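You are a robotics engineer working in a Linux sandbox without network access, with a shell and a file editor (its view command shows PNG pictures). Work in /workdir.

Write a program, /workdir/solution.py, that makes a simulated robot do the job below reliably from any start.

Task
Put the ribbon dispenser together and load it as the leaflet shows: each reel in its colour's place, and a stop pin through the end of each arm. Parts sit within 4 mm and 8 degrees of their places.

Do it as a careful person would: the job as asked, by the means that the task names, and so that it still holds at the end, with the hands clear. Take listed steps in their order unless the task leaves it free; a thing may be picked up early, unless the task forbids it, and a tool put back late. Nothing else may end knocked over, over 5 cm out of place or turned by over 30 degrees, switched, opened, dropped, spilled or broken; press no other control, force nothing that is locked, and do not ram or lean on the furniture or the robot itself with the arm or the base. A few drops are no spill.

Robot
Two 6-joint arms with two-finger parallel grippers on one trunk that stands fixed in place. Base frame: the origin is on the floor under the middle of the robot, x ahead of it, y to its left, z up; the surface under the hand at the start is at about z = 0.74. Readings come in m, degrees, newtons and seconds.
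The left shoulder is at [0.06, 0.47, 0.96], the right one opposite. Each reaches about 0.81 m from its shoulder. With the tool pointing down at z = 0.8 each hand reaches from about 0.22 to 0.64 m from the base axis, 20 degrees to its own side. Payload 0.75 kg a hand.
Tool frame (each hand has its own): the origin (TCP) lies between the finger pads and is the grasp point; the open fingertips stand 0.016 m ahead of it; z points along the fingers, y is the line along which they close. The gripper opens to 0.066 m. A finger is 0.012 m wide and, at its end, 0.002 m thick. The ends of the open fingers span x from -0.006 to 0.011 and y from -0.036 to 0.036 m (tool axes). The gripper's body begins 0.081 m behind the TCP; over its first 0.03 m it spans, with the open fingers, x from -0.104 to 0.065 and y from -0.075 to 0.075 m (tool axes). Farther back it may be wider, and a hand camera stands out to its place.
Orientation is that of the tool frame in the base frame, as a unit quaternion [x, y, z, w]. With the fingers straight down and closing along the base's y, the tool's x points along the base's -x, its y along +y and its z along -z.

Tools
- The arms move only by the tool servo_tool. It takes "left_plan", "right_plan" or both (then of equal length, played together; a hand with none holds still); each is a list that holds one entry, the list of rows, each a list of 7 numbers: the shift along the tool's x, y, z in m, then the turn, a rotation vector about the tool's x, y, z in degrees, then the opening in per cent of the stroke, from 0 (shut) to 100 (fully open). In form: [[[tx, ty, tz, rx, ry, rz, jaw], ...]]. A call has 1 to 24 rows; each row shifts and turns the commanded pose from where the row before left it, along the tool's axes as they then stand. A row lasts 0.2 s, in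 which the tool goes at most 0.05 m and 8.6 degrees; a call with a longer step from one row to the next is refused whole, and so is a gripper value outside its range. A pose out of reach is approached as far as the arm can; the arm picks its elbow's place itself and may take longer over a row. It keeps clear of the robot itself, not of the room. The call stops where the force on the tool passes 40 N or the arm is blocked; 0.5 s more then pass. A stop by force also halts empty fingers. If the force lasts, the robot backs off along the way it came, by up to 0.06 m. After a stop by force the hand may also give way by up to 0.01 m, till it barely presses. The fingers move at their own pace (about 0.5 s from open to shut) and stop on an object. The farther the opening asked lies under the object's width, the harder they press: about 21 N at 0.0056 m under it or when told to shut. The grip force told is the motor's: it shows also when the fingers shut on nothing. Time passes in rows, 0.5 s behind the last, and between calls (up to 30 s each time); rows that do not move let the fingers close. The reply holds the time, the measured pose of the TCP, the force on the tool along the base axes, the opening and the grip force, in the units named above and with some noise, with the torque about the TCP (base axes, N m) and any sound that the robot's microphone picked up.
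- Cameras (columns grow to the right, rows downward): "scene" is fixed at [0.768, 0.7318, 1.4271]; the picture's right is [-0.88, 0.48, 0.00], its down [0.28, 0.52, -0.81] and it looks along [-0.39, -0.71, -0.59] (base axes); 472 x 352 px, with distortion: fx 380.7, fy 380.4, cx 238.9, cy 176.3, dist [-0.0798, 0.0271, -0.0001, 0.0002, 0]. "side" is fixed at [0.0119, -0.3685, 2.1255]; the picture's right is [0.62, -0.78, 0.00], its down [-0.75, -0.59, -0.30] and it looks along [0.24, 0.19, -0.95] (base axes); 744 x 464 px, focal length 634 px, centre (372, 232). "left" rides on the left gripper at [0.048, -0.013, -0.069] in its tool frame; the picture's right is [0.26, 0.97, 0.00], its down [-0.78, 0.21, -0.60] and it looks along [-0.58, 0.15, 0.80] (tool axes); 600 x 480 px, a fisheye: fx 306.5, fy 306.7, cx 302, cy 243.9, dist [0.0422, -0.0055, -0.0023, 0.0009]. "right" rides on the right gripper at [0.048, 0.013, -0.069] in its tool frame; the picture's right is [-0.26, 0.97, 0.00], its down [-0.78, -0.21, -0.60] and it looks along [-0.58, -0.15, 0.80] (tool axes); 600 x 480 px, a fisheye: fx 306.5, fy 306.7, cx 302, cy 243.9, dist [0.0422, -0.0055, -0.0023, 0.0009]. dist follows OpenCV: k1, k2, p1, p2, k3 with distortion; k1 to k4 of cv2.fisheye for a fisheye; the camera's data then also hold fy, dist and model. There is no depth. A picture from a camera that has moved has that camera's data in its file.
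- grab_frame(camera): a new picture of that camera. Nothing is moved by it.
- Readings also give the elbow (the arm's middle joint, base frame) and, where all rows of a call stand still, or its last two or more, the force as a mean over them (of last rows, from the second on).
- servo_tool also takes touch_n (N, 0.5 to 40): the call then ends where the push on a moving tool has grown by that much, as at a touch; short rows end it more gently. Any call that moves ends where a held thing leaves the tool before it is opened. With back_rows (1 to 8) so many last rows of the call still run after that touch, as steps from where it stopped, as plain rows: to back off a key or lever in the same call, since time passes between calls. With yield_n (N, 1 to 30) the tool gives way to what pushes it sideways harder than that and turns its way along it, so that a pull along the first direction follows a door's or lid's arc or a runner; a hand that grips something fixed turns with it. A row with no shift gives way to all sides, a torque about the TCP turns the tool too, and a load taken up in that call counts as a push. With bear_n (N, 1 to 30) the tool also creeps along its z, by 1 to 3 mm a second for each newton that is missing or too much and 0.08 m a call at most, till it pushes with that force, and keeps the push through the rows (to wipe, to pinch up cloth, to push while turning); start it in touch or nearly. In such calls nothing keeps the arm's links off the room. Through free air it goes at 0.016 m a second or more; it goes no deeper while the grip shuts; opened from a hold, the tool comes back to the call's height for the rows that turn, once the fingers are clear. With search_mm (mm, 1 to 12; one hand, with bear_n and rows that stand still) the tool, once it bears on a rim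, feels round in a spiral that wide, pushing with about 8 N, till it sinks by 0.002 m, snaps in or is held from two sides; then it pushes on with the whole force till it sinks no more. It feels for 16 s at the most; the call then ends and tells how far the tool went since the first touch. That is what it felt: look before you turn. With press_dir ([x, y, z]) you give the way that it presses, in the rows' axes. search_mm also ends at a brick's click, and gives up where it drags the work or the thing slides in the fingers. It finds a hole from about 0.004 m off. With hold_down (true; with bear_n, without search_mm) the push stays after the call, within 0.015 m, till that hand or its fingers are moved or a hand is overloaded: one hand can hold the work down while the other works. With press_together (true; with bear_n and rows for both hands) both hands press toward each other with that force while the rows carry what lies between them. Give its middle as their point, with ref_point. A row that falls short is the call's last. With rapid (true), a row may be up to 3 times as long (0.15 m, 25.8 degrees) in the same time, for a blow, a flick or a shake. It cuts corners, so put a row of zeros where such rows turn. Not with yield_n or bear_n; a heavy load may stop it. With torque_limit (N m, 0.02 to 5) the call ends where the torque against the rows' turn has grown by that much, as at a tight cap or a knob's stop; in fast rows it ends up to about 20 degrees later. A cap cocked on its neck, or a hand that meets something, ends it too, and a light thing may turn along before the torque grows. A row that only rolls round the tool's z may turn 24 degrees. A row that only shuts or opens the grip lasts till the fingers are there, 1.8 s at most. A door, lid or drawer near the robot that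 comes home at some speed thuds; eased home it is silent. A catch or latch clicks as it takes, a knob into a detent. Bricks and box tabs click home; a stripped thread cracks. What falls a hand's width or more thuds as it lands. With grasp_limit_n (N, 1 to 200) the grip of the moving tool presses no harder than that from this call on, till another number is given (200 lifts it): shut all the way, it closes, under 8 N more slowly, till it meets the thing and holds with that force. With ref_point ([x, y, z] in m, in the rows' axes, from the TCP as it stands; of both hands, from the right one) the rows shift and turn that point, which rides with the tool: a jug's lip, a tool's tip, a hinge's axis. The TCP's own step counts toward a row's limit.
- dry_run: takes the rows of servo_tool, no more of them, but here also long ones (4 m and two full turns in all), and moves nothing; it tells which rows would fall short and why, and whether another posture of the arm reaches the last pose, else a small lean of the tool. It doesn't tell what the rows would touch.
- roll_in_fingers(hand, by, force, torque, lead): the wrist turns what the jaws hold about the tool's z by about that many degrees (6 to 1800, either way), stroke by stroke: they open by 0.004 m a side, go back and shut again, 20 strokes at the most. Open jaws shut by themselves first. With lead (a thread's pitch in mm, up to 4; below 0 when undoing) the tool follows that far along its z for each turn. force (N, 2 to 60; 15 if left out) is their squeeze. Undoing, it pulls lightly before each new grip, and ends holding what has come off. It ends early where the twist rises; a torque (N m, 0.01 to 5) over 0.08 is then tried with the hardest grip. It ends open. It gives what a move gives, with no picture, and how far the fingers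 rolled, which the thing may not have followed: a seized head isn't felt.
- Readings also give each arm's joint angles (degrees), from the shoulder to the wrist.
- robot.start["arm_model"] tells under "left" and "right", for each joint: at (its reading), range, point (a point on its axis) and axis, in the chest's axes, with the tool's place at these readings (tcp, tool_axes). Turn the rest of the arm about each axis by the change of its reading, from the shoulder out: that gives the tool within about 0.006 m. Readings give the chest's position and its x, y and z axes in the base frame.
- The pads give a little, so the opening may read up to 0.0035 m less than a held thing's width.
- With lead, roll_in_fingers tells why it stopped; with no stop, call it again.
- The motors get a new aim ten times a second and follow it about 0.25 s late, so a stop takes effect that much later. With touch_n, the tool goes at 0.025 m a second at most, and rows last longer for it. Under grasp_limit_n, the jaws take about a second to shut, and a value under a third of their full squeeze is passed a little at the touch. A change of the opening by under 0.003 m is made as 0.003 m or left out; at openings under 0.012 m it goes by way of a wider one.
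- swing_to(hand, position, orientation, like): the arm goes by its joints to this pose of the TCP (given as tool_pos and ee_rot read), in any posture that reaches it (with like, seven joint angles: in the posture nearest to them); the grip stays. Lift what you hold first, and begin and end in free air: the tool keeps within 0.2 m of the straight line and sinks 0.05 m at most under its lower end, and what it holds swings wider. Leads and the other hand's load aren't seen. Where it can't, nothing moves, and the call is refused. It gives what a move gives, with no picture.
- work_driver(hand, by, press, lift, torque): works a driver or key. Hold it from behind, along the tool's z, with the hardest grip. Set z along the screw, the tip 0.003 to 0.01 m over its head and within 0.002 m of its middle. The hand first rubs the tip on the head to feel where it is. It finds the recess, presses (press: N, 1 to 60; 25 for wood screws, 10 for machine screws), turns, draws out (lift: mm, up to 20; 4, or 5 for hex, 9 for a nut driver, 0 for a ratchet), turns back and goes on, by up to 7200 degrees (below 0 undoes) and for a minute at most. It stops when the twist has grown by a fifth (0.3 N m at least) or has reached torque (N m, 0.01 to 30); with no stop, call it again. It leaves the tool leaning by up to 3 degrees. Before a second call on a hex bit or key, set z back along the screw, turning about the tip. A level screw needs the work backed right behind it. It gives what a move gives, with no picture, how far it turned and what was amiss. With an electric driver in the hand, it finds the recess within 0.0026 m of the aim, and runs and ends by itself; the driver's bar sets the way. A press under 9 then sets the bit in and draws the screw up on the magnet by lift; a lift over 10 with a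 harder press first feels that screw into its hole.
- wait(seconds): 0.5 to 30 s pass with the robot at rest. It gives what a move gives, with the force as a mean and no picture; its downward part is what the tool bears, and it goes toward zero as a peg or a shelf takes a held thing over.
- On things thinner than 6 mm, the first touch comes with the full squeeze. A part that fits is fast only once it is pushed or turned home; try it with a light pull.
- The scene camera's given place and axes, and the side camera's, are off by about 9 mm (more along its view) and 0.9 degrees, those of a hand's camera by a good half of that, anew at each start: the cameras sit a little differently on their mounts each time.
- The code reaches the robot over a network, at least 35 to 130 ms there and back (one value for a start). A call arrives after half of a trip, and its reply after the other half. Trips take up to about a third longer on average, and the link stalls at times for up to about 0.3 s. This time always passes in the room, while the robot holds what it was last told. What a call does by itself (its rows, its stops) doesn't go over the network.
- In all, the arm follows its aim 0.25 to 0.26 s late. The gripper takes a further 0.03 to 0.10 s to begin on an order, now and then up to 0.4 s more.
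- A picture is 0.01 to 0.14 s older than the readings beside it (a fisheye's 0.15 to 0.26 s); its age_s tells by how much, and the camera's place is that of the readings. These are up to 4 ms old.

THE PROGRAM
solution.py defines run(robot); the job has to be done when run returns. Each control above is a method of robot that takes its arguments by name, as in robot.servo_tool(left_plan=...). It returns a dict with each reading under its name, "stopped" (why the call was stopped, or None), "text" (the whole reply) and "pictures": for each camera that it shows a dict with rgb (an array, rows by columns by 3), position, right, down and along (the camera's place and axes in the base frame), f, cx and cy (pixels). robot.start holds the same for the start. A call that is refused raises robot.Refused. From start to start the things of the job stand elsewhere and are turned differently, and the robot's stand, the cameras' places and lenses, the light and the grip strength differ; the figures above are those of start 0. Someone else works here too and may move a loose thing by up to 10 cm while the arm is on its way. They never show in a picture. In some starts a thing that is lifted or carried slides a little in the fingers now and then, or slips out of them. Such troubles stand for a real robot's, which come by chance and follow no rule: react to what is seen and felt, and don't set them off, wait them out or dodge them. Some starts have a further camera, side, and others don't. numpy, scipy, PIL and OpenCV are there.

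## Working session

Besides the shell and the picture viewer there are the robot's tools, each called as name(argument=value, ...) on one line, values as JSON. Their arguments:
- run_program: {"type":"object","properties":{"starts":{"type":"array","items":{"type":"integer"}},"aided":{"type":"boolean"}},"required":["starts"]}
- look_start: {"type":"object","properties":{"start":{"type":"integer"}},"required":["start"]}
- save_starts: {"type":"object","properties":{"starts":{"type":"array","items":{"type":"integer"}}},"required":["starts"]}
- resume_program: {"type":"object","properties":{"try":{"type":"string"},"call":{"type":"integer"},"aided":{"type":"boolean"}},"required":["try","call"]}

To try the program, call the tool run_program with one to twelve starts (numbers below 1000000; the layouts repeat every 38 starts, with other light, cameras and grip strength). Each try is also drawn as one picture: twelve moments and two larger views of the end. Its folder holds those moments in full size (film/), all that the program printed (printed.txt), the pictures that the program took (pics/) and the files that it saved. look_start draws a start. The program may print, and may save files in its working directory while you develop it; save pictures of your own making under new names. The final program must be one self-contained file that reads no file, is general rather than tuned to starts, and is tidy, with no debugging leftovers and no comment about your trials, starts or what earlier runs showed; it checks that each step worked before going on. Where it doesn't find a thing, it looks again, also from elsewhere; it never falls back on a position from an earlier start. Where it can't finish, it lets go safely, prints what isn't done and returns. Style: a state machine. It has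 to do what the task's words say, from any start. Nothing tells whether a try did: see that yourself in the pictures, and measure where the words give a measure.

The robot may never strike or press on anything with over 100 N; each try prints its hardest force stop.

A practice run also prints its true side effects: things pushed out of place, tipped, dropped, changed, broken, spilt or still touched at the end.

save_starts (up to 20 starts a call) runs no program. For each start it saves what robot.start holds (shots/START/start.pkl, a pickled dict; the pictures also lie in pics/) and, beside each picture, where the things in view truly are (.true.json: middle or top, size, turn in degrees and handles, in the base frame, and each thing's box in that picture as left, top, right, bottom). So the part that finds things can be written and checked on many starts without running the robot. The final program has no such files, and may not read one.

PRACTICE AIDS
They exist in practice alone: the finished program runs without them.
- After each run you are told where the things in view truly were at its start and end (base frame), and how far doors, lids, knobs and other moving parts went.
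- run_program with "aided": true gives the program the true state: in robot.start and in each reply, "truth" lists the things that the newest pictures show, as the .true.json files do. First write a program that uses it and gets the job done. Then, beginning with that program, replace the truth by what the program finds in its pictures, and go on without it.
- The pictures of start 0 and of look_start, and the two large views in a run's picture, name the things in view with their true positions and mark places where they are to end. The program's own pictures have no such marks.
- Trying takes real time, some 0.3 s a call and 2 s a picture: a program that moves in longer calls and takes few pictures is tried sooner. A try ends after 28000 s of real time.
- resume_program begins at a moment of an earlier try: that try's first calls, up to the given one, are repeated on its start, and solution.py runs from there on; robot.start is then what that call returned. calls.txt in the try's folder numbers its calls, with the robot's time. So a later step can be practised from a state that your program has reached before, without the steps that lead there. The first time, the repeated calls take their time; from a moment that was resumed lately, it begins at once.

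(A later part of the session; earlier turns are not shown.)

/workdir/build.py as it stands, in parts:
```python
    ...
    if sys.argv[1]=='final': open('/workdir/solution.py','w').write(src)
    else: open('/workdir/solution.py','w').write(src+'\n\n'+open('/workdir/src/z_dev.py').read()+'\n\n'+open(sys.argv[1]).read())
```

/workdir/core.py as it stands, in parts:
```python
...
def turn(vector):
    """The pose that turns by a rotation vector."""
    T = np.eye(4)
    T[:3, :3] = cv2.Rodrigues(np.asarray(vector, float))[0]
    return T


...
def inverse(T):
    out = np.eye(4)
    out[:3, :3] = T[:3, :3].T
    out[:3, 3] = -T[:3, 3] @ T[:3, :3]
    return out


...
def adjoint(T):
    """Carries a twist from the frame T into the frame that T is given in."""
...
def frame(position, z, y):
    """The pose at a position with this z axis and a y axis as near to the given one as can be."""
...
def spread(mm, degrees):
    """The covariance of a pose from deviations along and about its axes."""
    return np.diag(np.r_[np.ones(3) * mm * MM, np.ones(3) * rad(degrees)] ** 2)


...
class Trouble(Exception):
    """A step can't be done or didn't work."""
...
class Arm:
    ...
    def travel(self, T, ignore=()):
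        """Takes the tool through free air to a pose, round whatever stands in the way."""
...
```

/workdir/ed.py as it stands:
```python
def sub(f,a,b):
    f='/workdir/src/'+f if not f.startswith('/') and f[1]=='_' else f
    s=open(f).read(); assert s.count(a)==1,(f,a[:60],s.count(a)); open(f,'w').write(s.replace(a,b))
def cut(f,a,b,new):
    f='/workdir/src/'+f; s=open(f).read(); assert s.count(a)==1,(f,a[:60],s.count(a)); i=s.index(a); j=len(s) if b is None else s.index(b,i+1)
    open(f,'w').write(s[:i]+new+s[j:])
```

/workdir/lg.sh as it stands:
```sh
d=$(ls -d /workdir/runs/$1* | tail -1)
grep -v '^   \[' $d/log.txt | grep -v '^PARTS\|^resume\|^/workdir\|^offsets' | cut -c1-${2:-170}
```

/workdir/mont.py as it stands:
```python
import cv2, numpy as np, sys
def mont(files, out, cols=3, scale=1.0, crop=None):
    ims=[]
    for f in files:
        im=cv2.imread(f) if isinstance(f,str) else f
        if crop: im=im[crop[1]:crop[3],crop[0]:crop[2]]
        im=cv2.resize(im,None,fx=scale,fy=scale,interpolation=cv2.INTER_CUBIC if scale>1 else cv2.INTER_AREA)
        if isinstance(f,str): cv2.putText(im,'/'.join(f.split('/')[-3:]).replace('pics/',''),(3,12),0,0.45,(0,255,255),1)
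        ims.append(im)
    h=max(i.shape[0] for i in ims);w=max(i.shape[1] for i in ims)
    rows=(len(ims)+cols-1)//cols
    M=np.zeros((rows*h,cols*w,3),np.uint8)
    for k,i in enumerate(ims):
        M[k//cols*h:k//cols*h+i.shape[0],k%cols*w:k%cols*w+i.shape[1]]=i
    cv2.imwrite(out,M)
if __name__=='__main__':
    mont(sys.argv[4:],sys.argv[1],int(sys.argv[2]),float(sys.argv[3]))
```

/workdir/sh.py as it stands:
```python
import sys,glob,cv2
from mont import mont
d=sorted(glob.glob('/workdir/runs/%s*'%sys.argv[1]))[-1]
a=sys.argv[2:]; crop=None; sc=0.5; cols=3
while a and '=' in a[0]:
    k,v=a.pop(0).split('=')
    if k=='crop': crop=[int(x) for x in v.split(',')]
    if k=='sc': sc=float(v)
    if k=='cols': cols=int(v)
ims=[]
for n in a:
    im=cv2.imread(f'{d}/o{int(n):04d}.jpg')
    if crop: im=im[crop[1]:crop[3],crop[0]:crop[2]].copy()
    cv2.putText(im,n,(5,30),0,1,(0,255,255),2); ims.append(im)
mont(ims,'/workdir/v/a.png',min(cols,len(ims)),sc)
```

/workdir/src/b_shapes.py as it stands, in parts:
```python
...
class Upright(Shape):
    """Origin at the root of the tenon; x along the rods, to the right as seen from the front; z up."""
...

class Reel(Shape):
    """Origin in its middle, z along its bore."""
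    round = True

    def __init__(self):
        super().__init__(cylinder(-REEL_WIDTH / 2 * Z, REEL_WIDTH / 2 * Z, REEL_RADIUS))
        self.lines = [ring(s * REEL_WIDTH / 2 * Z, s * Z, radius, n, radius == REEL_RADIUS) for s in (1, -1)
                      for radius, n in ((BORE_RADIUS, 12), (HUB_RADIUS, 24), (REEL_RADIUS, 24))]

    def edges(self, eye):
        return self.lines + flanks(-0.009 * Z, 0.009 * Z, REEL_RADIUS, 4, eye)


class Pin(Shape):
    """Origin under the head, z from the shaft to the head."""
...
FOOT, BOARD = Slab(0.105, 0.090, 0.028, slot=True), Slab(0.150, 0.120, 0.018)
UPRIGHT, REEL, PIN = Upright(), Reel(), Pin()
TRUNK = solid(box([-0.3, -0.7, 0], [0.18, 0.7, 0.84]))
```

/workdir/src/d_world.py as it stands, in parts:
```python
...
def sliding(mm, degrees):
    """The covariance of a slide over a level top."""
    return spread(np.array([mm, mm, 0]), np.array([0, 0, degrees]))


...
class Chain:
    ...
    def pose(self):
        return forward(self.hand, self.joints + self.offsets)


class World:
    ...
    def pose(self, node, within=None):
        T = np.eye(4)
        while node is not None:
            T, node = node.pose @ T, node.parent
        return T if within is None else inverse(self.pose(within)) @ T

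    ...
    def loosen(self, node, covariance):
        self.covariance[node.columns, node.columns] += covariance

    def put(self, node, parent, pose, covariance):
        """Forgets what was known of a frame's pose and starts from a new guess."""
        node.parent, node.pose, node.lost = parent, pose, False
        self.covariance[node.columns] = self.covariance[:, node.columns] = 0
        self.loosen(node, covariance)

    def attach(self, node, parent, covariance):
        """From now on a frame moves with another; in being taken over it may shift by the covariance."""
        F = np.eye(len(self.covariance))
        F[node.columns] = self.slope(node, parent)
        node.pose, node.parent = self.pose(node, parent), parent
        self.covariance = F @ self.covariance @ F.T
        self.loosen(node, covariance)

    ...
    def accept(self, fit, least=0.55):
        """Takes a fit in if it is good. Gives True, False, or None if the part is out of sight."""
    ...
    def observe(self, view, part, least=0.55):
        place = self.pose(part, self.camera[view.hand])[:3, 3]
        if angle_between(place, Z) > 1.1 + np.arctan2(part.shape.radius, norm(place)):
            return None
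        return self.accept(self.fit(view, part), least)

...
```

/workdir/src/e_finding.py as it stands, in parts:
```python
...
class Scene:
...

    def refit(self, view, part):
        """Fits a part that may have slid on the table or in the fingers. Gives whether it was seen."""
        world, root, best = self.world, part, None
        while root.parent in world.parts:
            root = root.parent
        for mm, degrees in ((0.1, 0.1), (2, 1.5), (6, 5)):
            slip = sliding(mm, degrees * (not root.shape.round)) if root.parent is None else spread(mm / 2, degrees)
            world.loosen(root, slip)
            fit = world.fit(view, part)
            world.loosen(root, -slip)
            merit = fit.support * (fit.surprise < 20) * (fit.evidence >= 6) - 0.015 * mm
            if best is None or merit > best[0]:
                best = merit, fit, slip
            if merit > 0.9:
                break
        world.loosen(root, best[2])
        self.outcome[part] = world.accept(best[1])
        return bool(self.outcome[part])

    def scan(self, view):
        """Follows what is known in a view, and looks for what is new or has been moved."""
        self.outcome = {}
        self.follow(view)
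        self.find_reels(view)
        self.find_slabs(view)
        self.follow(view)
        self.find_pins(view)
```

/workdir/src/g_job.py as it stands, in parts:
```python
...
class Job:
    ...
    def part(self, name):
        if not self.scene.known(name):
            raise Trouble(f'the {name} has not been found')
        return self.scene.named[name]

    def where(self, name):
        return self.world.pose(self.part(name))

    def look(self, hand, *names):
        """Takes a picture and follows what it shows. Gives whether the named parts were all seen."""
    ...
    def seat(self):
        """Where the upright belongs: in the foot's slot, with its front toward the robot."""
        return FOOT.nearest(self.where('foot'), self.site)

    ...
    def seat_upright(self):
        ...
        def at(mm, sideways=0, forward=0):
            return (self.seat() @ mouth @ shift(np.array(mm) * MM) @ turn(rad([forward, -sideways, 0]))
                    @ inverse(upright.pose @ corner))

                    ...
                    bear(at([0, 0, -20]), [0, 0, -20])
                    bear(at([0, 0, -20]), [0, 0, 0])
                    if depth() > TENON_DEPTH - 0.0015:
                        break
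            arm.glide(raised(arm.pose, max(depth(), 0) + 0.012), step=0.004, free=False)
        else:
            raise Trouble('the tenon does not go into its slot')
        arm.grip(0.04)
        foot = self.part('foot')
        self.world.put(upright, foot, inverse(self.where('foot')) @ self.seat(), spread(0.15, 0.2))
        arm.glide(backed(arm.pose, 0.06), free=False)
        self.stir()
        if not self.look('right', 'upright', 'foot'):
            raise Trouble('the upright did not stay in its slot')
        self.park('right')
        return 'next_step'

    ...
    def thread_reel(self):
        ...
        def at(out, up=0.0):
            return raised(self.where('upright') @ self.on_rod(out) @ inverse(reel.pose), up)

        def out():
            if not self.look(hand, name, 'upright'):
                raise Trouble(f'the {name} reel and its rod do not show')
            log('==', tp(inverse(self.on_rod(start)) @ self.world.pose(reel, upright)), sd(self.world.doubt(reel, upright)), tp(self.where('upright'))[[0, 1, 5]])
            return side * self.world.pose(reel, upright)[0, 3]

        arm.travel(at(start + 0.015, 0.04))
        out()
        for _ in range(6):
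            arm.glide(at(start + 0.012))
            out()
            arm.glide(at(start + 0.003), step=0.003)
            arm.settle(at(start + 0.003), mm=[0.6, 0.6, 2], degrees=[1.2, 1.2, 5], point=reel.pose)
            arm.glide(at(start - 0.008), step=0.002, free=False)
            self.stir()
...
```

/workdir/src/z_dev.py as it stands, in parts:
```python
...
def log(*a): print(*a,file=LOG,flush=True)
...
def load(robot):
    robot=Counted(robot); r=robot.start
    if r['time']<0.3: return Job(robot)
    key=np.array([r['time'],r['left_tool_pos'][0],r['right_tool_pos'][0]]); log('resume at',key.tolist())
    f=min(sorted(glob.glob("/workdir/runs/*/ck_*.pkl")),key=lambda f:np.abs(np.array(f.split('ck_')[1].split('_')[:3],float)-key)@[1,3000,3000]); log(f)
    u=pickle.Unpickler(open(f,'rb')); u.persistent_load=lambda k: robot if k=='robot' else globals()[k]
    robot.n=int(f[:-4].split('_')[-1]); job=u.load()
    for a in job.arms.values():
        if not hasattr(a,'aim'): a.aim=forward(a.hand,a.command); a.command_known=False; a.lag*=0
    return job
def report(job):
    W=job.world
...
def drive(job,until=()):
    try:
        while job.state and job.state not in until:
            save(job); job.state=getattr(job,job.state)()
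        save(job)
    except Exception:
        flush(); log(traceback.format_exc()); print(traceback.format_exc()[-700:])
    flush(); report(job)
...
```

```bash
cd /workdir && python3 sh.py 029 cols=2 sc=0.65 332 335
```

```text
(no output)
```

View /workdir/v/a.png

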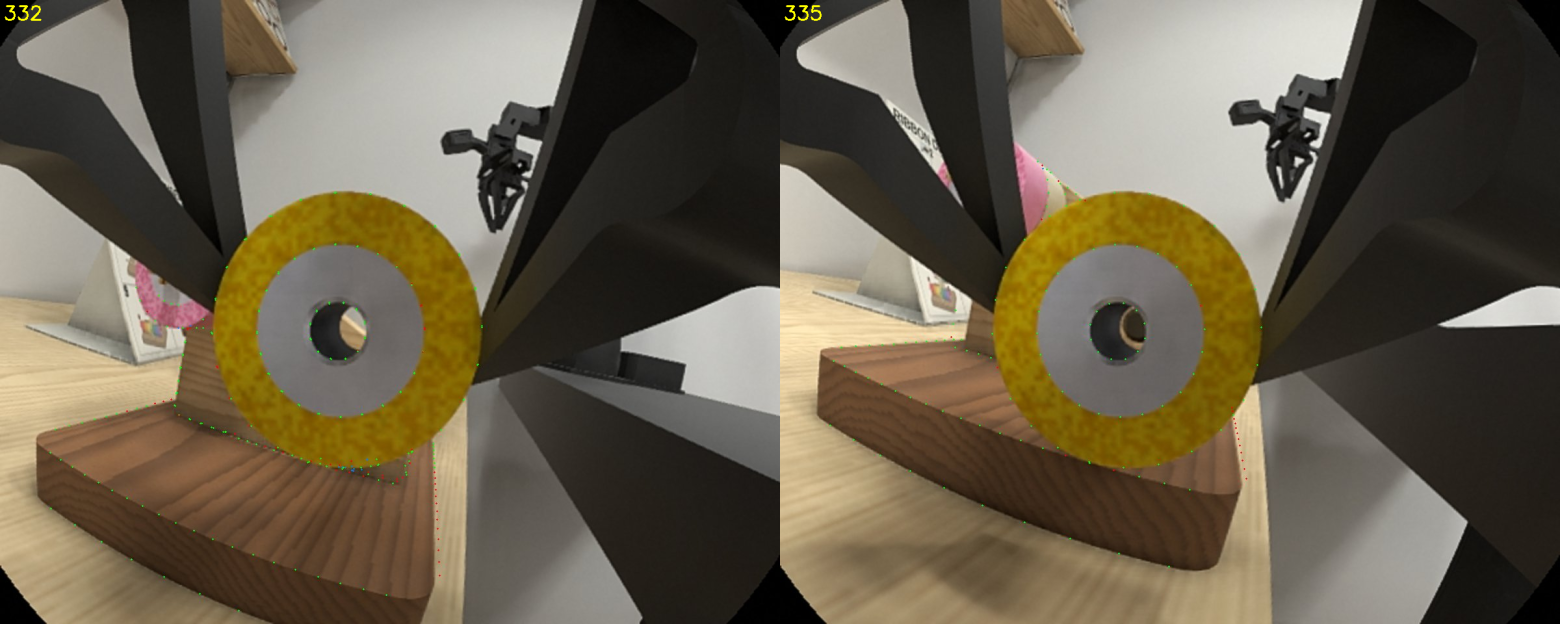

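```bash
cd /workdir && cat > /tmp/e.py <<'EOF'
from ed import *
sub('b_shapes.py','class Reel(Shape):','''class Stand(Shape):
    """The foot with the upright in it; both have the same frame."""

    def edges(self, eye):
        return FOOT.edges(eye) + UPRIGHT.edges(eye)


class Reel(Shape):''')
sub('b_shapes.py',"UPRIGHT, REEL, PIN = Upright(), Reel(), Pin()","UPRIGHT, STAND, REEL, PIN = Upright(), Stand(FOOT.corners), Reel(), Pin()")
cut('e_finding.py',"    def refit(self, view, part):","    def scan(self, view):",'''    def lock_on(self, view, part, shape):
        """The best fit of a part that may have slid on the table or in the fingers."""
        world, best = self.world, None
        for mm, degrees, cost in ((0.1, 0.1, 0), (2, 1.5, 0.06), (6, 5, 0.12)):
            slip = sliding(mm, degrees * (not shape.round)) if part.parent is None else spread(mm / 2, degrees)
            world.loosen(part, slip)
            fit = world.fit(view, part, shape)
            world.loosen(part, -slip)
            merit = fit.support * (fit.surprise < 20) * (fit.evidence >= 6) - cost
            if best is None or merit > best[0]:
                best = merit, fit, slip
            if merit > 0.8:
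                break
        world.loosen(part, best[2])
        return best[1]

    def refit(self, view, part):
        """Fits a part that is needed now. Gives whether it was seen."""
        world, foot, upright = self.world, self.named.get('foot'), self.named.get('upright')
        if part in (foot, upright) and upright is not None and upright.parent is foot:
            stand = self.lock_on(view, foot, STAND)
            seen = stand.evidence >= 6 and stand.support > 0.6
            for member, guess in ((foot, stand.pose), (upright, stand.pose @ upright.pose)) if seen else ():
                self.outcome[member] = world.accept(world.fit(view, member, guess=guess))
            return seen
        if part.parent in world.parts:
            self.outcome[part] = world.observe(view, part)
        else:
            self.outcome[part] = world.accept(self.lock_on(view, part, part.shape))
        return bool(self.outcome[part])

''')
sub('g_job.py','''        foot = self.part('foot')
        self.world.put(upright, foot, inverse(self.where('foot')) @ self.seat(), spread(0.15, 0.2))
''','''        foot = self.part('foot')
        self.world.reframe(foot, inverse(foot.pose) @ self.seat())
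        self.world.put(upright, foot, np.eye(4), spread(0.15, 0.2))
''')
sub('g_job.py',"if not self.look('right', 'upright', 'foot'):","if not self.look('right', 'upright') or not self.scene.outcome[upright]:")
sub('d_world.py',"    def attach(self,",'''    def reframe(self, node, T):
        """Gives a frame another of the poses in which its part looks the same."""
        F = np.eye(len(self.covariance))
        F[node.columns, node.columns] = adjoint(inverse(T))
        node.pose, self.covariance = node.pose @ T, F @ self.covariance @ F.T

    def attach(self,''')
sub('g_job.py',"arm.travel(at(start + 0.015, 0.04))","arm.travel(at(start + 0.02, 0.07))")
sub('g_job.py',"""            if not self.look(hand, name, 'upright'):
                raise Trouble(f'the {name} reel does not show on its rod')""","""            if not self.look(hand, 'upright', name):
                raise Trouble(f'the {name} reel does not show on its rod')""")
sub('z_dev.py',"    return job\ndef report","""    up,ft=job.scene.named.get('upright'),job.scene.named.get('foot')
    if up is not None and up.parent is ft and up.pose[0,0]<0:
        job.world.reframe(ft,turn(np.pi*Z)); up.pose=turn(np.pi*Z)@up.pose
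    return job
def report""")
EOF
PYTHONPATH=. python3 /tmp/e.py && cat > exp.py <<'EOF'
def run(robot):
    job=load(robot); drive(job)
EOF
python3 build.py exp.py
```

```text
(no output)
```

resume_program(try="029_start18", call=328)

```text
start 18: the program ran to its end; ended at 1062 s after 326 calls; force stops 0; side effects: none; picture: runs/032_start18/film.png
truly, at the start (base frame, m): dispenser foot middle [0.444, 0.004, 0.754], turned 179.0 degrees; dispenser upright middle [0.499, 0.347, 0.81], turned -86.0 degrees; ribbon reel middle [0.383, 0.425, 0.77], turned -86.0 degrees; ribbon reel middle [0.299, -0.362, 0.77], turned -92.0 degrees; ribbon reel middle [0.292, 0.33, 0.77], turned 30.0 degrees; ribbon reel middle [0.383, -0.365, 0.77], turned -92.0 degrees; ribbon reel middle [0.312, 0.247, 0.77], turned -86.0 degrees; ribbon reel middle [0.306, -0.19, 0.77], turned -92.0 degrees; ribbon reel middle [0.299, 0.418, 0.77], turned -86.0 degrees; ribbon reel middle [0.396, 0.253, 0.77], turned -86.0 degrees; ribbon reel middle [0.46, -0.298, 0.77], turned 72.0 degrees; ribbon reel middle [0.39, -0.194, 0.77], turned -92.0 degrees; stop pin middle [0.528, -0.21, 0.761], turned -92.0 degrees; stop pin middle [0.526, -0.26, 0.761], turned -92.0 degrees; stop pin middle [0.525, -0.31, 0.761], turned -92.0 degrees; stop pin middle [0.523, -0.36, 0.761], turned -92.0 degrees
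truly, at the end (base frame, m): dispenser foot middle [0.352, 0.005, 0.754], turned 95.0 degrees; dispenser upright middle [0.352, 0.005, 0.814], turned -85.0 degrees; ribbon reel middle [0.3, 0.022, 0.81], turned -175.0 degrees; ribbon reel middle [0.297, 0.047, 0.81], turned 4.0 degrees; ribbon reel middle [0.295, 0.072, 0.81], turned 5.0 degrees; ribbon reel middle [0.304, -0.021, 0.81], turned 5.0 degrees; ribbon reel middle [0.306, -0.046, 0.81], turned -174.0 degrees; ribbon reel middle [0.309, -0.071, 0.81], turned 5.0 degrees; ribbon reel middle [0.4, 0.031, 0.855], turned -175.0 degrees; ribbon reel middle [0.397, 0.056, 0.855], turned -175.0 degrees; ribbon reel middle [0.404, -0.012, 0.855], turned 5.0 degrees; ribbon reel middle [0.406, -0.037, 0.855], turned 5.0 degrees; stop pin middle [0.407, -0.058, 0.864], turned -56.0 degrees; stop pin middle [0.31, -0.093, 0.819], turned -67.0 degrees; stop pin middle [0.395, 0.077, 0.864], turned -67.0 degrees; stop pin middle [0.293, 0.093, 0.819], turned -57.0 degrees
```

```bash
cd /workdir && ./lg.sh 032 150 | grep -v trim | head -70
```

```text
STATE thread_reel 6 at call 329, t=531.4, cpu=1
== [-66.74   2.86  21.99  -0.45  -1.13   0.31] [0.33 0.36 0.31 0.41 0.38 1.51] [344.29   3.81 -85.2 ]
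  view 333 l yellow:0.85/24/25 yellow:0.94/24/2 foot:0.77/48/5 foot:0.77/48/4 foot:0.77/48/3 foot:0.87/15/2 upright:0.71/34/3 first pin:0.60/14/0 pink
== [-0.64 -0.48 11.92 -0.18 -0.06 -0.21] [0.35 0.39 0.32 0.32 0.29 1.52] [344.26   3.83 -85.17]
  view 336 l yellow:0.97/24/0 foot:0.86/16/2 foot:0.96/11/2 upright:0.74/5/1 cream:0.72/4/1
== [-0.52 -0.31 -8.09  0.18 -0.24 -0.08] [1.35 0.5  0.62 0.32 0.73 1.53] [344.14   3.68 -85.17]
  view 340 l yellow:0.97/24/0 foot:0.95/17/0 foot:0.94/10/0 upright:0.96/6/1
== [  0.69  -0.16 -73.07  -0.02  -0.24   0.6 ] [0.19 0.18 0.21 0.26 0.25 1.52] [344.21   3.8  -85.23]
  view 343 l yellow:0.91/18/0 foot:0.76/29/1 foot:0.76/29/1 foot:0.73/29/1 foot:0.86/8/1 upright:0.76/20/10
STATE push_reel 6 at call 346, t=559.0, cpu=3
home? 0.0215 0.04309064270164734 [0.21 0.2  0.34 0.58 0.58 0.1 ]
  view 348 l foot:0.72/33/2 foot:0.72/33/2 foot:0.72/33/2 foot:0.80/11/1 upright:0.86/20/1 yellow:0.97/20/3 right board:0.85/1/1
home? 0.0215 0.02197574077067342 [0.23 0.24 0.45 0.85 0.66 0.1 ]
  view 354 l foot:0.79/33/1 foot:0.79/33/1 foot:0.79/33/1 foot:0.90/10/0 upright:0.82/25/3 yellow:0.90/10/1
STATE next_step 7 at call 355, t=574.3, cpu=5
STATE take_reel 7 at call 356, t=575.4, cpu=5
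  view 361 r green:0.97/24/4 right board:0.95/8/1 orange:0.91/23/2 third pin:0.91/18/4 purple:1.00/4/4 fourth pin:0.91/19/3
in hand [ 0.02  0.12  1.15  1.12 -0.44  0.  ] [0.14 0.14 0.16 0.46 0.44 0.16] 0.0525
  view 367 r green:1.00/24/1 right board:0.90/4/1 orange:0.92/21/1 third pin:0.86/18/1 fourth pin:0.96/14/1
STATE thread_reel 7 at call 368, t=598.4, cpu=7
== [-68.57  -3.41  20.41  -0.18  -0.27  -0.03] [0.32 0.36 0.3  0.35 0.35 0.22] [344.72   3.55 -84.88]
  view 372 r green:0.97/24/0 foot:0.80/46/3 foot:0.89/13/4 upright:0.81/36/5 second pin:0.72/14/2 brown:0.71/20/0 teal:0.40/5/0
== [-0.45  1.91 11.9   0.09 -0.13  0.32] [0.35 0.39 0.34 0.31 0.31 0.24] [344.64   3.5  -84.89]
  view 375 r green:1.00/24/0 foot:0.91/16/1 foot:0.86/10/0 upright:1.00/6/1 purple:1.00/6/4
== [ 1.52  0.59 -7.86  0.01 -0.05 -0.36] [1.39 0.53 0.65 0.35 0.77 0.3 ] [344.32   3.22 -84.88]
  view 383 r green:0.94/24/0 foot:0.96/18/1 foot:0.97/12/0 upright:0.96/6/1
== [  0.38  -0.21 -72.08  -0.    -0.66  -0.19] [0.19 0.19 0.24 0.28 0.27 0.29] [344.5    4.04 -84.88]
  view 386 r green:0.81/20/0 foot:0.82/28/1 foot:0.92/9/1 upright:0.77/19/4
STATE push_reel 7 at call 389, t=629.0, cpu=8
home? 0.0215 0.043394469109362614 [0.22 0.21 0.36 0.64 0.63 0.1 ]
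  view 391 r foot:0.83/33/0 foot:0.98/12/3 upright:0.87/21/4 green:0.88/20/3
home? 0.0215 0.021656175057099374 [0.23 0.23 0.45 0.68 0.45 0.1 ]
  view 397 r foot:0.74/36/1 foot:0.74/37/1 foot:0.73/37/1 foot:0.71/11/0 upright:0.77/24/1 green:0.87/16/1
STATE next_step 8 at call 398, t=643.4, cpu=9
STATE take_reel 8 at call 399, t=644.5, cpu=9
  view 403 r orange:1.00/24/4 right board:0.93/3/0
in hand [-0.29  0.12  0.26  0.86 -0.59 -0.  ] [0.14 0.14 0.16 0.45 0.43 0.16] 0.0522
  view 409 r orange:0.97/24/0
STATE hand_over 8 at call 410, t=662.0, cpu=10
  view 416 l orange:0.94/24/4 right board:0.98/13/3 teal:1.00/3/11 brown:0.88/11/3 second pin:1.00/8/4 purple:0.96/8/1
in hand [-0.92 -0.3  -0.31 -1.49  1.09 -0.  ] [0.13 0.14 0.15 0.38 0.37 0.16]
  view 425 l orange:0.92/24/1 right board:1.00/12/1 second pin:1.00/7/2
STATE thread_reel 8 at call 426, t=700.8, cpu=11
== [-63.36   0.79  21.51  -0.7   -1.29   0.45] [0.29 0.31 0.28 0.38 0.37 1.51] [344.28   3.78 -84.99]
  view 430 l orange:0.11/24/1 orange:0.99/24/15 foot:0.83/44/2 foot:1.00/12/1 upright:0.76/31/1 first pin:0.66/14/1 yellow:0.87/13/1 pink:0.72/19/3 pu
== [-1.16 -0.92 10.58  0.05 -0.01 -0.22] [0.34 0.37 0.31 0.3  0.29 1.52] [344.28   3.82 -84.98]
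  view 433 l orange:1.00/24/0 foot:0.88/17/2 foot:0.95/11/2 upright:0.70/5/1 cream:0.76/5/0
== [-0.47 -0.97 -9.14  0.24 -0.03 -0.06] [1.26 0.48 0.58 0.31 0.68 1.53] [344.33   4.01 -84.98]
  view 440 l orange:1.00/24/0 foot:0.92/18/0 foot:0.92/12/0 upright:0.93/7/1
== [ -0.02  -0.65 -69.26   0.08   0.97   0.62] [0.19 0.19 0.21 0.26 0.25 1.52] [344.37   3.61 -85.04]
  view 443 l orange:0.89/19/0 foot:0.79/14/20 foot:0.79/14/20 foot:0.79/14/19 foot:0.95/8/0 upright:0.66/22/5 right board:0.10/1/0
STATE push_reel 8 at call 446, t=728.8, cpu=13
home? 0.04650000000000001 0.04693054212046396 [0.34 0.28 0.55 0.61 0.69 0.1 ]
  view 448 l foot:0.76/29/0 foot:0.76/29/0 foot:0.76/29/0 foot:0.81/11/0 upright:0.44/21/4 orange:0.94/17/4 right board:0.70/1/1
STATE next_step 9 at call 449, t=732.6, cpu=15
STATE take_reel 9 at call 450, t=733.7, cpu=15
  view 454 l blue:1.00/24/3 left board:1.00/8/1 foot:1.00/2/0 red:0.80/29/1
in hand [-0.32 -0.24 -0.37 -1.17 -0.33 -0.  ] [0.13 0.14 0.15 0.39 0.36 0.16] 0.0522
  view 460 l blue:1.00/24/0 left board:0.90/6/0 red:0.79/31/2
STATE hand_over 9 at call 461, t=754.4, cpu=16
  view 467 r blue:0.97/24/4 cream:0.77/9/1 pink:0.86/10/1 first pin:0.83/9/2
in hand [ 0.19  0.21  0.57  1.14  0.66 -0.  ] [0.14 0.15 0.16 0.52 0.49 0.16]
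  view 477 r blue:0.93/24/1 left board:0.94/11/1 first pin:0.88/9/1 red:0.97/20/1
STATE thread_reel 9 at call 478, t=794.7, cpu=17
== [-62.07  -1.08  20.57   0.4   -2.96   0.27] [0.36 0.38 0.33 0.5  0.49 5.  ] [344.59   3.3  -84.65]
  view 481 r blue:0.17/24/0 blue:1.00/24/57 blue:1.00/24/7 foot:0.83/39/1 foot:0.85/12/1 upright:0.80/31/1 second pin:0.68/13/1 brown:0.63/19/1 green:
== [-0.4   2.74 11.96  0.16  0.12  0.36] [0.37 0.4  0.35 0.39 0.37 5.01] [344.51   3.24 -84.65]
  view 484 r blue:1.00/24/0 foot:0.96/16/1 foot:0.98/8/1 upright:0.97/7/1
== [ 0.1   0.61 -8.87  0.13  0.32  0.12] [1.3  0.55 0.67 0.38 0.73 5.01] [344.35   3.09 -84.6 ]
  view 489 r blue:0.97/24/0 foot:0.87/18/1 foot:0.81/11/0 upright:0.97/7/1
```

View /workdir/runs/032_start18/film.png

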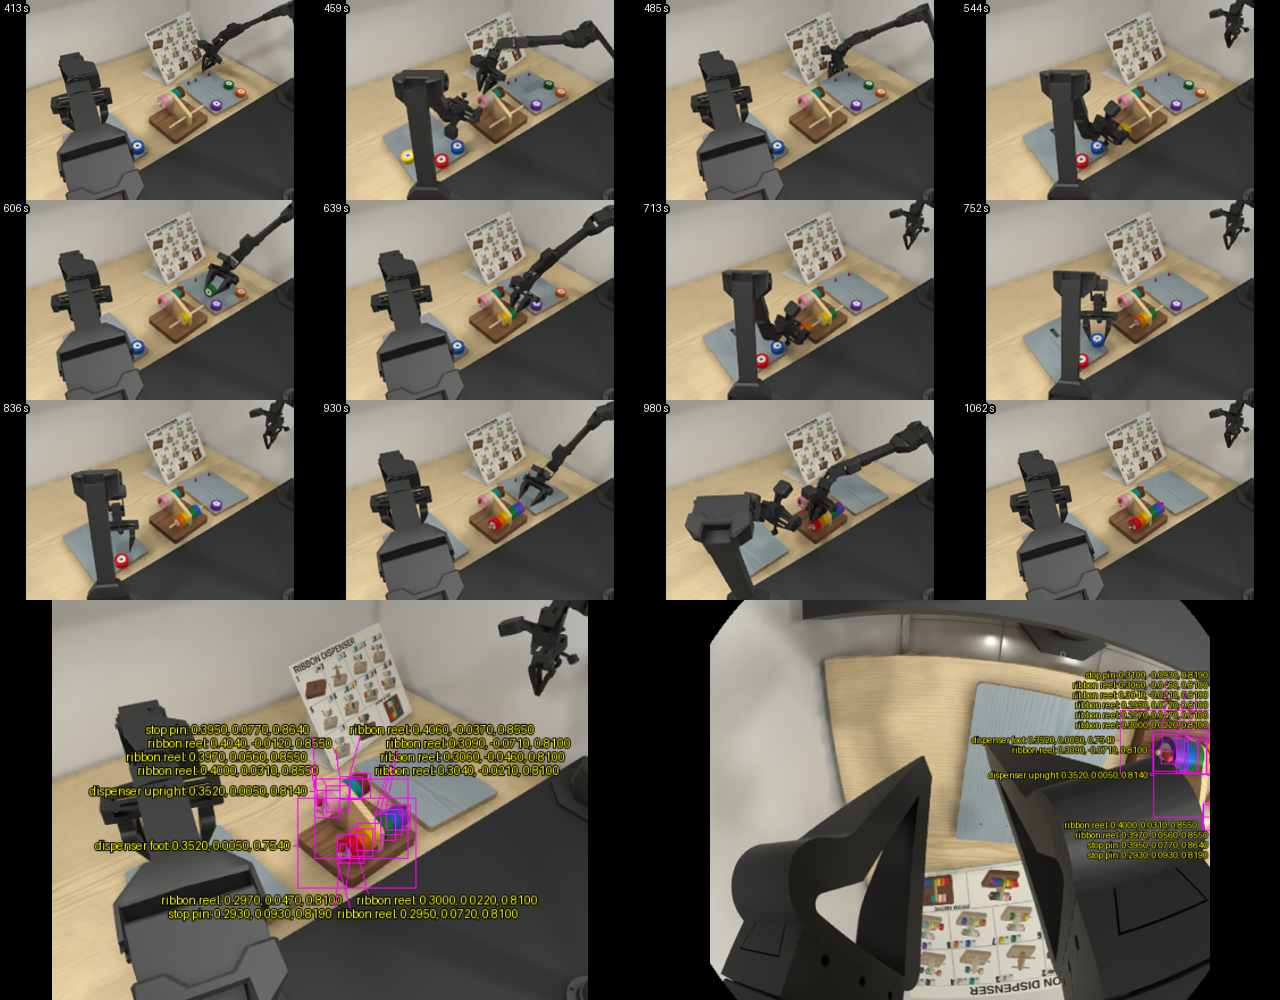

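```bash
cd /workdir && ls runs/032_start18 | grep -v '^o0\|^ck_' ; cat > st.sh <<'EOF'
# status of runs: ./st.sh 033 034 ...
for n in "$@"; do for d in /workdir/runs/$n*; do
echo "$(basename $d): $(grep STATE $d/log.txt | tail -1 | cut -c7-) | $(grep -h 'Trouble\|Error\|TROUBLE' $d/log.txt | grep -v raise | sed 's/<run_path>.//' | cut -c1-110 | tr '\n' ';')"
done; done
EOF
chmod +x st.sh
```

```text
calls.txt
film
film.png
log.txt
pics
printed.txt
solution.py
```

run_program(starts=[0,1,2,3,5,8])

```text
start 0: the program ran to its end; ended at 247 s after 141 calls; force stops 0; side effects: none; picture: runs/033_start0/film.png
truly, at the start (base frame, m): dispenser foot middle [0.445, 0.018, 0.754], turned 83.0 degrees; dispenser upright middle [0.49, 0.341, 0.81], turned -87.0 degrees; ribbon reel middle [0.376, 0.421, 0.77], turned -87.0 degrees; ribbon reel middle [0.302, -0.364, 0.77], turned -89.0 degrees; ribbon reel middle [0.281, 0.34, 0.77], turned -27.0 degrees; ribbon reel middle [0.386, -0.362, 0.77], turned -89.0 degrees; ribbon reel middle [0.301, 0.245, 0.77], turned -87.0 degrees; ribbon reel middle [0.297, -0.192, 0.77], turned -89.0 degrees; ribbon reel middle [0.292, 0.417, 0.77], turned -87.0 degrees; ribbon reel middle [0.385, 0.249, 0.77], turned -87.0 degrees; ribbon reel middle [0.342, -0.278, 0.77], turned -95.0 degrees; ribbon reel middle [0.381, -0.19, 0.77], turned -89.0 degrees; stop pin middle [0.52, -0.197, 0.761], turned -89.0 degrees; stop pin middle [0.522, -0.247, 0.761], turned -89.0 degrees; stop pin middle [0.523, -0.297, 0.761], turned -89.0 degrees; stop pin middle [0.524, -0.347, 0.761], turned -89.0 degrees
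truly, at the end (base frame, m): dispenser foot middle [0.354, 0.006, 0.754], turned 87.0 degrees; dispenser upright middle [0.354, 0.006, 0.814], turned -93.0 degrees; ribbon reel middle [0.376, 0.421, 0.77], turned -87.0 degrees; ribbon reel middle [0.302, -0.364, 0.77], turned -89.0 degrees; ribbon reel middle [0.281, 0.34, 0.77], turned -27.0 degrees; ribbon reel middle [0.386, -0.362, 0.77], turned -89.0 degrees; ribbon reel middle [0.301, 0.245, 0.77], turned -87.0 degrees; ribbon reel middle [0.297, -0.192, 0.77], turned -89.0 degrees; ribbon reel middle [0.405, 0.026, 0.855], turned 177.0 degrees; ribbon reel middle [0.385, 0.249, 0.771], turned -87.0 degrees; ribbon reel middle [0.424, -0.261, 0.77], turned -94.0 degrees; ribbon reel middle [0.381, -0.19, 0.77], turned -89.0 degrees; stop pin middle [0.52, -0.197, 0.761], turned -89.0 degrees; stop pin middle [0.522, -0.247, 0.761], turned -89.0 degrees; stop pin middle [0.523, -0.297, 0.761], turned -89.0 degrees; stop pin middle [0.524, -0.347, 0.761], turned -89.0 degrees
Traceback (most recent call last):
  File "solution.py", line 1980, in drive
    save(job); job.state=getattr(job,job.state)()
                         ~~~~~~~~~~~~~~~~~~~~~~^^
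  File "solution.py", line 1733, in take_reel
    hand = self.take(name, [HAND_FOR[side], HAND_FOR[-side]], REEL_HOLD, STROKE)
  File "solution.py", line 1712, in take
    raise Trouble(f'{name} is not where it was')
<run_path>.Trouble: teal is not where it was

start 1: the program ran to its end; ended at 1099 s after 695 calls; force stops 0; side effects: none; picture: runs/033_start1/film.png
truly, at the start (base frame, m): dispenser foot middle [0.46, 0.015, 0.754], turned -108.0 degrees; dispenser upright middle [0.509, 0.349, 0.81], turned -95.0 degrees; ribbon reel middle [0.407, 0.444, 0.77], turned -95.0 degrees; ribbon reel middle [0.3, -0.364, 0.77], turned -92.0 degrees; ribbon reel middle [0.344, 0.372, 0.77], turned 47.0 degrees; ribbon reel middle [0.384, -0.366, 0.77], turned -92.0 degrees; ribbon reel middle [0.308, 0.28, 0.77], turned -95.0 degrees; ribbon reel middle [0.305, -0.192, 0.77], turned -92.0 degrees; ribbon reel middle [0.323, 0.451, 0.77], turned -95.0 degrees; ribbon reel middle [0.392, 0.273, 0.77], turned -95.0 degrees; ribbon reel middle [0.348, -0.281, 0.77], turned -135.0 degrees; ribbon reel middle [0.389, -0.194, 0.77], turned -92.0 degrees; stop pin middle [0.528, -0.209, 0.761], turned -92.0 degrees; stop pin middle [0.526, -0.259, 0.761], turned -92.0 degrees; stop pin middle [0.525, -0.309, 0.761], turned -92.0 degrees; stop pin middle [0.524, -0.359, 0.761], turned -92.0 degrees
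truly, at the end (base frame, m): dispenser foot middle [0.36, 0.0, 0.754], turned -91.0 degrees; dispenser upright middle [0.361, 0.0, 0.814], turned -91.0 degrees; ribbon reel middle [0.311, 0.022, 0.81], turned 179.0 degrees; ribbon reel middle [0.312, 0.047, 0.81], turned -1.0 degrees; ribbon reel middle [0.312, 0.073, 0.81], turned -1.0 degrees; ribbon reel middle [0.31, -0.021, 0.81], turned -1.0 degrees; ribbon reel middle [0.309, -0.046, 0.81], turned 179.0 degrees; ribbon reel middle [0.309, -0.071, 0.81], turned -1.0 degrees; ribbon reel middle [0.411, 0.02, 0.855], turned 179.0 degrees; ribbon reel middle [0.412, 0.045, 0.855], turned 179.0 degrees; ribbon reel middle [0.41, -0.023, 0.855], turned -1.0 degrees; ribbon reel middle [0.409, -0.048, 0.855], turned -1.0 degrees; stop pin middle [0.313, 0.094, 0.819], turned -73.0 degrees; stop pin middle [0.308, -0.093, 0.819], turned -64.0 degrees; stop pin middle [0.412, 0.066, 0.864], turned -74.0 degrees; stop pin middle [0.409, -0.069, 0.864], turned 26.0 degrees

start 2: the program ran to its end; ended at 687 s after 418 calls; force stops 0; side effects: none; picture: runs/033_start2/film.png
truly, at the start (base frame, m): dispenser foot middle [0.453, -0.035, 0.754], turned 10.0 degrees; dispenser upright middle [0.622, 0.309, 0.806], turned -24.0 degrees; ribbon reel middle [0.403, 0.434, 0.77], turned -88.0 degrees; ribbon reel middle [0.307, -0.371, 0.77], turned -90.0 degrees; ribbon reel middle [0.298, 0.359, 0.77], turned -87.0 degrees; ribbon reel middle [0.391, -0.371, 0.77], turned -90.0 degrees; ribbon reel middle [0.324, 0.26, 0.77], turned -88.0 degrees; ribbon reel middle [0.307, -0.199, 0.77], turned -90.0 degrees; ribbon reel middle [0.319, 0.431, 0.77], turned -88.0 degrees; ribbon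 reel middle [0.408, 0.262, 0.77], turned -88.0 degrees; ribbon reel middle [0.411, -0.28, 0.77], turned -41.0 degrees; ribbon reel middle [0.391, -0.199, 0.77], turned -90.0 degrees; stop pin middle [0.53, -0.21, 0.761], turned -90.0 degrees; stop pin middle [0.53, -0.26, 0.761], turned -90.0 degrees; stop pin middle [0.53, -0.31, 0.761], turned -90.0 degrees; stop pin middle [0.53, -0.36, 0.761], turned -90.0 degrees
truly, at the end (base frame, m): dispenser foot middle [0.367, -0.002, 0.754], turned 88.0 degrees; dispenser upright middle [0.367, -0.002, 0.814], turned -92.0 degrees; ribbon reel middle [0.318, 0.022, 0.81], turned 178.0 degrees; ribbon reel middle [0.325, -0.301, 0.77], turned -90.0 degrees; ribbon reel middle [0.298, 0.359, 0.77], turned -87.0 degrees; ribbon reel middle [0.316, -0.021, 0.81], turned -2.0 degrees; ribbon reel middle [0.324, 0.26, 0.77], turned -88.0 degrees; ribbon reel middle [0.307, -0.199, 0.77], turned -90.0 degrees; ribbon reel middle [0.418, 0.018, 0.855], turned 178.0 degrees; ribbon reel middle [0.419, 0.043, 0.855], turned 178.0 degrees; ribbon reel middle [0.416, -0.025, 0.855], turned -2.0 degrees; ribbon reel middle [0.415, -0.05, 0.855], turned -2.0 degrees; stop pin middle [0.415, -0.071, 0.864], turned 7.0 degrees; stop pin middle [0.53, -0.26, 0.761], turned -90.0 degrees; stop pin middle [0.42, 0.064, 0.864], turned 28.0 degrees; stop pin middle [0.53, -0.36, 0.761], turned -90.0 degrees
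Traceback (most recent call last):
  File "solution.py", line 1980, in drive
    save(job); job.state=getattr(job,job.state)()
                         ~~~~~~~~~~~~~~~~~~~~~~^^
  File "solution.py", line 1733, in take_reel
    hand = self.take(name, [HAND_FOR[side], HAND_FOR[-side]], REEL_HOLD, STROKE)
  File "solution.py", line 1712, in take
    raise Trouble(f'{name} is not where it was')
<run_path>.Trouble: orange is not where it was

start 3: the program ran to its end; ended at 1050 s after 690 calls; force stops 0; side effects: none; picture: runs/033_start3/film.png
truly, at the start (base frame, m): dispenser foot middle [0.454, 0.007, 0.754], turned -118.0 degrees; dispenser upright middle [0.502, 0.342, 0.81], turned -90.0 degrees; ribbon reel middle [0.392, 0.428, 0.77], turned -90.0 degrees; ribbon reel middle [0.307, -0.371, 0.77], turned -90.0 degrees; ribbon reel middle [0.344, 0.348, 0.77], turned -140.0 degrees; ribbon reel middle [0.391, -0.371, 0.771], turned -90.0 degrees; ribbon reel middle [0.308, 0.256, 0.77], turned -90.0 degrees; ribbon reel middle [0.307, -0.199, 0.77], turned -90.0 degrees; ribbon reel middle [0.308, 0.428, 0.77], turned -90.0 degrees; ribbon reel middle [0.392, 0.256, 0.77], turned -90.0 degrees; ribbon reel middle [0.331, -0.283, 0.77], turned -29.0 degrees; ribbon reel middle [0.391, -0.199, 0.77], turned -90.0 degrees; stop pin middle [0.53, -0.21, 0.761], turned -90.0 degrees; stop pin middle [0.53, -0.26, 0.761], turned -90.0 degrees; stop pin middle [0.53, -0.31, 0.761], turned -90.0 degrees; stop pin middle [0.53, -0.36, 0.761], turned -90.0 degrees
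truly, at the end (base frame, m): dispenser foot middle [0.363, -0.004, 0.754], turned -92.0 degrees; dispenser upright middle [0.363, -0.004, 0.814], turned -92.0 degrees; ribbon reel middle [0.314, 0.019, 0.81], turned 178.0 degrees; ribbon reel middle [0.315, 0.044, 0.81], turned -2.0 degrees; ribbon reel middle [0.316, 0.069, 0.81], turned 178.0 degrees; ribbon reel middle [0.312, -0.024, 0.81], turned -2.0 degrees; ribbon reel middle [0.311, -0.049, 0.81], turned 178.0 degrees; ribbon reel middle [0.31, -0.074, 0.81], turned -2.0 degrees; ribbon reel middle [0.414, 0.016, 0.855], turned 178.0 degrees; ribbon reel middle [0.415, 0.041, 0.855], turned 178.0 degrees; ribbon reel middle [0.412, -0.028, 0.855], turned -2.0 degrees; ribbon reel middle [0.411, -0.053, 0.855], turned -2.0 degrees; stop pin middle [0.529, -0.211, 0.761], turned -90.0 degrees; stop pin middle [0.41, -0.074, 0.864], turned 18.0 degrees; stop pin middle [0.317, 0.091, 0.819], turned 27.0 degrees; stop pin middle [0.415, 0.061, 0.864], turned 36.0 degrees
Traceback (most recent call last):
  File "solution.py", line 1980, in drive
    save(job); job.state=getattr(job,job.state)()
                         ~~~~~~~~~~~~~~~~~~~~~~^^
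  File "solution.py", line 1851, in take_pin
    self.take(name, ['right'], hold, 0.03)
    ~~~~~~~~~^^^^^^^^^^^^^^^^^^^^^^^^^^^^^
  File "solution.py", line 1692, in take
    part = self.part(name)
  File "solution.py", line 1456, in part
    raise Trouble(f'the {name} has not been found')
<run_path>.Trouble: the fourth pin has not been found

start 5: the program ran to its end; ended at 155 s after 86 calls; force stops 0; side effects: rr upright is still touched; picture: runs/033_start5/film.png
truly, at the start (base frame, m): dispenser foot middle [0.457, 0.02, 0.754], turned -118.0 degrees; dispenser upright middle [0.615, 0.334, 0.806], turned -159.0 degrees; ribbon reel middle [0.379, 0.459, 0.77], turned -85.0 degrees; ribbon reel middle [0.322, -0.381, 0.77], turned -87.0 degrees; ribbon reel middle [0.302, 0.367, 0.77], turned -85.0 degrees; ribbon reel middle [0.405, -0.376, 0.77], turned -87.0 degrees; ribbon reel middle [0.31, 0.281, 0.77], turned -85.0 degrees; ribbon reel middle [0.311, -0.21, 0.77], turned -87.0 degrees; ribbon reel middle [0.295, 0.452, 0.77], turned -85.0 degrees; ribbon reel middle [0.393, 0.288, 0.77], turned -85.0 degrees; ribbon reel middle [0.317, -0.295, 0.77], turned -87.0 degrees; ribbon reel middle [0.395, -0.205, 0.77], turned -87.0 degrees; stop pin middle [0.535, -0.207, 0.761], turned -87.0 degrees; stop pin middle [0.538, -0.257, 0.761], turned -87.0 degrees; stop pin middle [0.541, -0.307, 0.761], turned -87.0 degrees; stop pin middle [0.544, -0.357, 0.761], turned -87.0 degrees
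truly, at the end (base frame, m): dispenser foot middle [0.357, 0.002, 0.754], turned -88.0 degrees; dispenser upright middle [0.357, 0.001, 0.815], turned -88.0 degrees; ribbon reel middle [0.379, 0.459, 0.77], turned -85.0 degrees; ribbon reel middle [0.322, -0.381, 0.77], turned -87.0 degrees; ribbon reel middle [0.302, 0.367, 0.77], turned -85.0 degrees; ribbon reel middle [0.405, -0.376, 0.77], turned -87.0 degrees; ribbon reel middle [0.31, 0.281, 0.77], turned -85.0 degrees; ribbon reel middle [0.311, -0.21, 0.77], turned -87.0 degrees; ribbon reel middle [0.295, 0.452, 0.77], turned -85.0 degrees; ribbon reel middle [0.393, 0.288, 0.77], turned -85.0 degrees; ribbon reel middle [0.317, -0.295, 0.77], turned -87.0 degrees; ribbon reel middle [0.395, -0.205, 0.77], turned -87.0 degrees; stop pin middle [0.535, -0.207, 0.761], turned -87.0 degrees; stop pin middle [0.538, -0.257, 0.761], turned -87.0 degrees; stop pin middle [0.541, -0.307, 0.761], turned -87.0 degrees; stop pin middle [0.544, -0.357, 0.761], turned -87.0 degrees
Traceback (most recent call last):
  File "solution.py", line 1980, in drive
    save(job); job.state=getattr(job,job.state)()
                         ~~~~~~~~~~~~~~~~~~~~~~^^
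  File "solution.py", line 1654, in seat_upright
    if depth() > TENON_DEPTH - 0.0015:
       ~~~~~^^
  File "solution.py", line 1633, in depth
    raise Trouble('the tenon and its slot do not show')
<run_path>.Trouble: the tenon and its slot do not show

start 8: the program ran to its end; ended at 147 s after 77 calls; force stops 1, the hardest at 43 N; side effects: none; picture: runs/033_start8/film.png
truly, at the start (base frame, m): dispenser foot middle [0.566, -0.017, 0.754], turned -85.0 degrees; dispenser upright middle [0.695, 0.274, 0.806], turned 156.0 degrees; ribbon reel middle [0.51, 0.396, 0.77], turned -99.0 degrees; ribbon reel middle [0.408, -0.406, 0.77], turned -93.0 degrees; ribbon reel middle [0.457, 0.318, 0.77], turned 43.0 degrees; ribbon reel middle [0.492, -0.41, 0.771], turned -93.0 degrees; ribbon reel middle [0.4, 0.239, 0.77], turned -99.0 degrees; ribbon reel middle [0.416, -0.234, 0.77], turned -93.0 degrees; ribbon reel middle [0.427, 0.409, 0.77], turned -99.0 degrees; ribbon reel middle [0.483, 0.226, 0.77], turned -99.0 degrees; ribbon reel middle [0.481, -0.315, 0.77], turned -142.0 degrees; ribbon reel middle [0.5, -0.238, 0.77], turned -93.0 degrees; stop pin middle [0.638, -0.255, 0.761], turned -93.0 degrees; stop pin middle [0.636, -0.305, 0.761], turned -93.0 degrees; stop pin middle [0.634, -0.355, 0.761], turned -93.0 degrees; stop pin middle [0.631, -0.405, 0.761], turned -93.0 degrees
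truly, at the end (base frame, m): dispenser foot middle [0.459, -0.023, 0.754], turned -88.0 degrees; dispenser upright middle [0.734, 0.223, 0.799], turned 159.0 degrees; ribbon reel middle [0.51, 0.396, 0.77], turned -99.0 degrees; ribbon reel middle [0.408, -0.406, 0.77], turned -93.0 degrees; ribbon reel middle [0.457, 0.318, 0.77], turned 43.0 degrees; ribbon reel middle [0.492, -0.41, 0.771], turned -93.0 degrees; ribbon reel middle [0.4, 0.239, 0.77], turned -99.0 degrees; ribbon reel middle [0.416, -0.234, 0.77], turned -93.0 degrees; ribbon reel middle [0.427, 0.409, 0.77], turned -99.0 degrees; ribbon reel middle [0.483, 0.226, 0.77], turned -99.0 degrees; ribbon reel middle [0.481, -0.315, 0.77], turned -142.0 degrees; ribbon reel middle [0.5, -0.238, 0.77], turned -93.0 degrees; stop pin middle [0.638, -0.255, 0.761], turned -93.0 degrees; stop pin middle [0.636, -0.305, 0.761], turned -93.0 degrees; stop pin middle [0.634, -0.355, 0.761], turned -93.0 degrees; stop pin middle [0.631, -0.405, 0.761], turned -93.0 degrees
Traceback (most recent call last):
  File "solution.py", line 1980, in drive
    save(job); job.state=getattr(job,job.state)()
                         ~~~~~~~~~~~~~~~~~~~~~~^^
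  File "solution.py", line 1614, in take_upright
    raise Trouble('the upright is not in the hand')
<run_path>.Trouble: the upright is not in the hand
```

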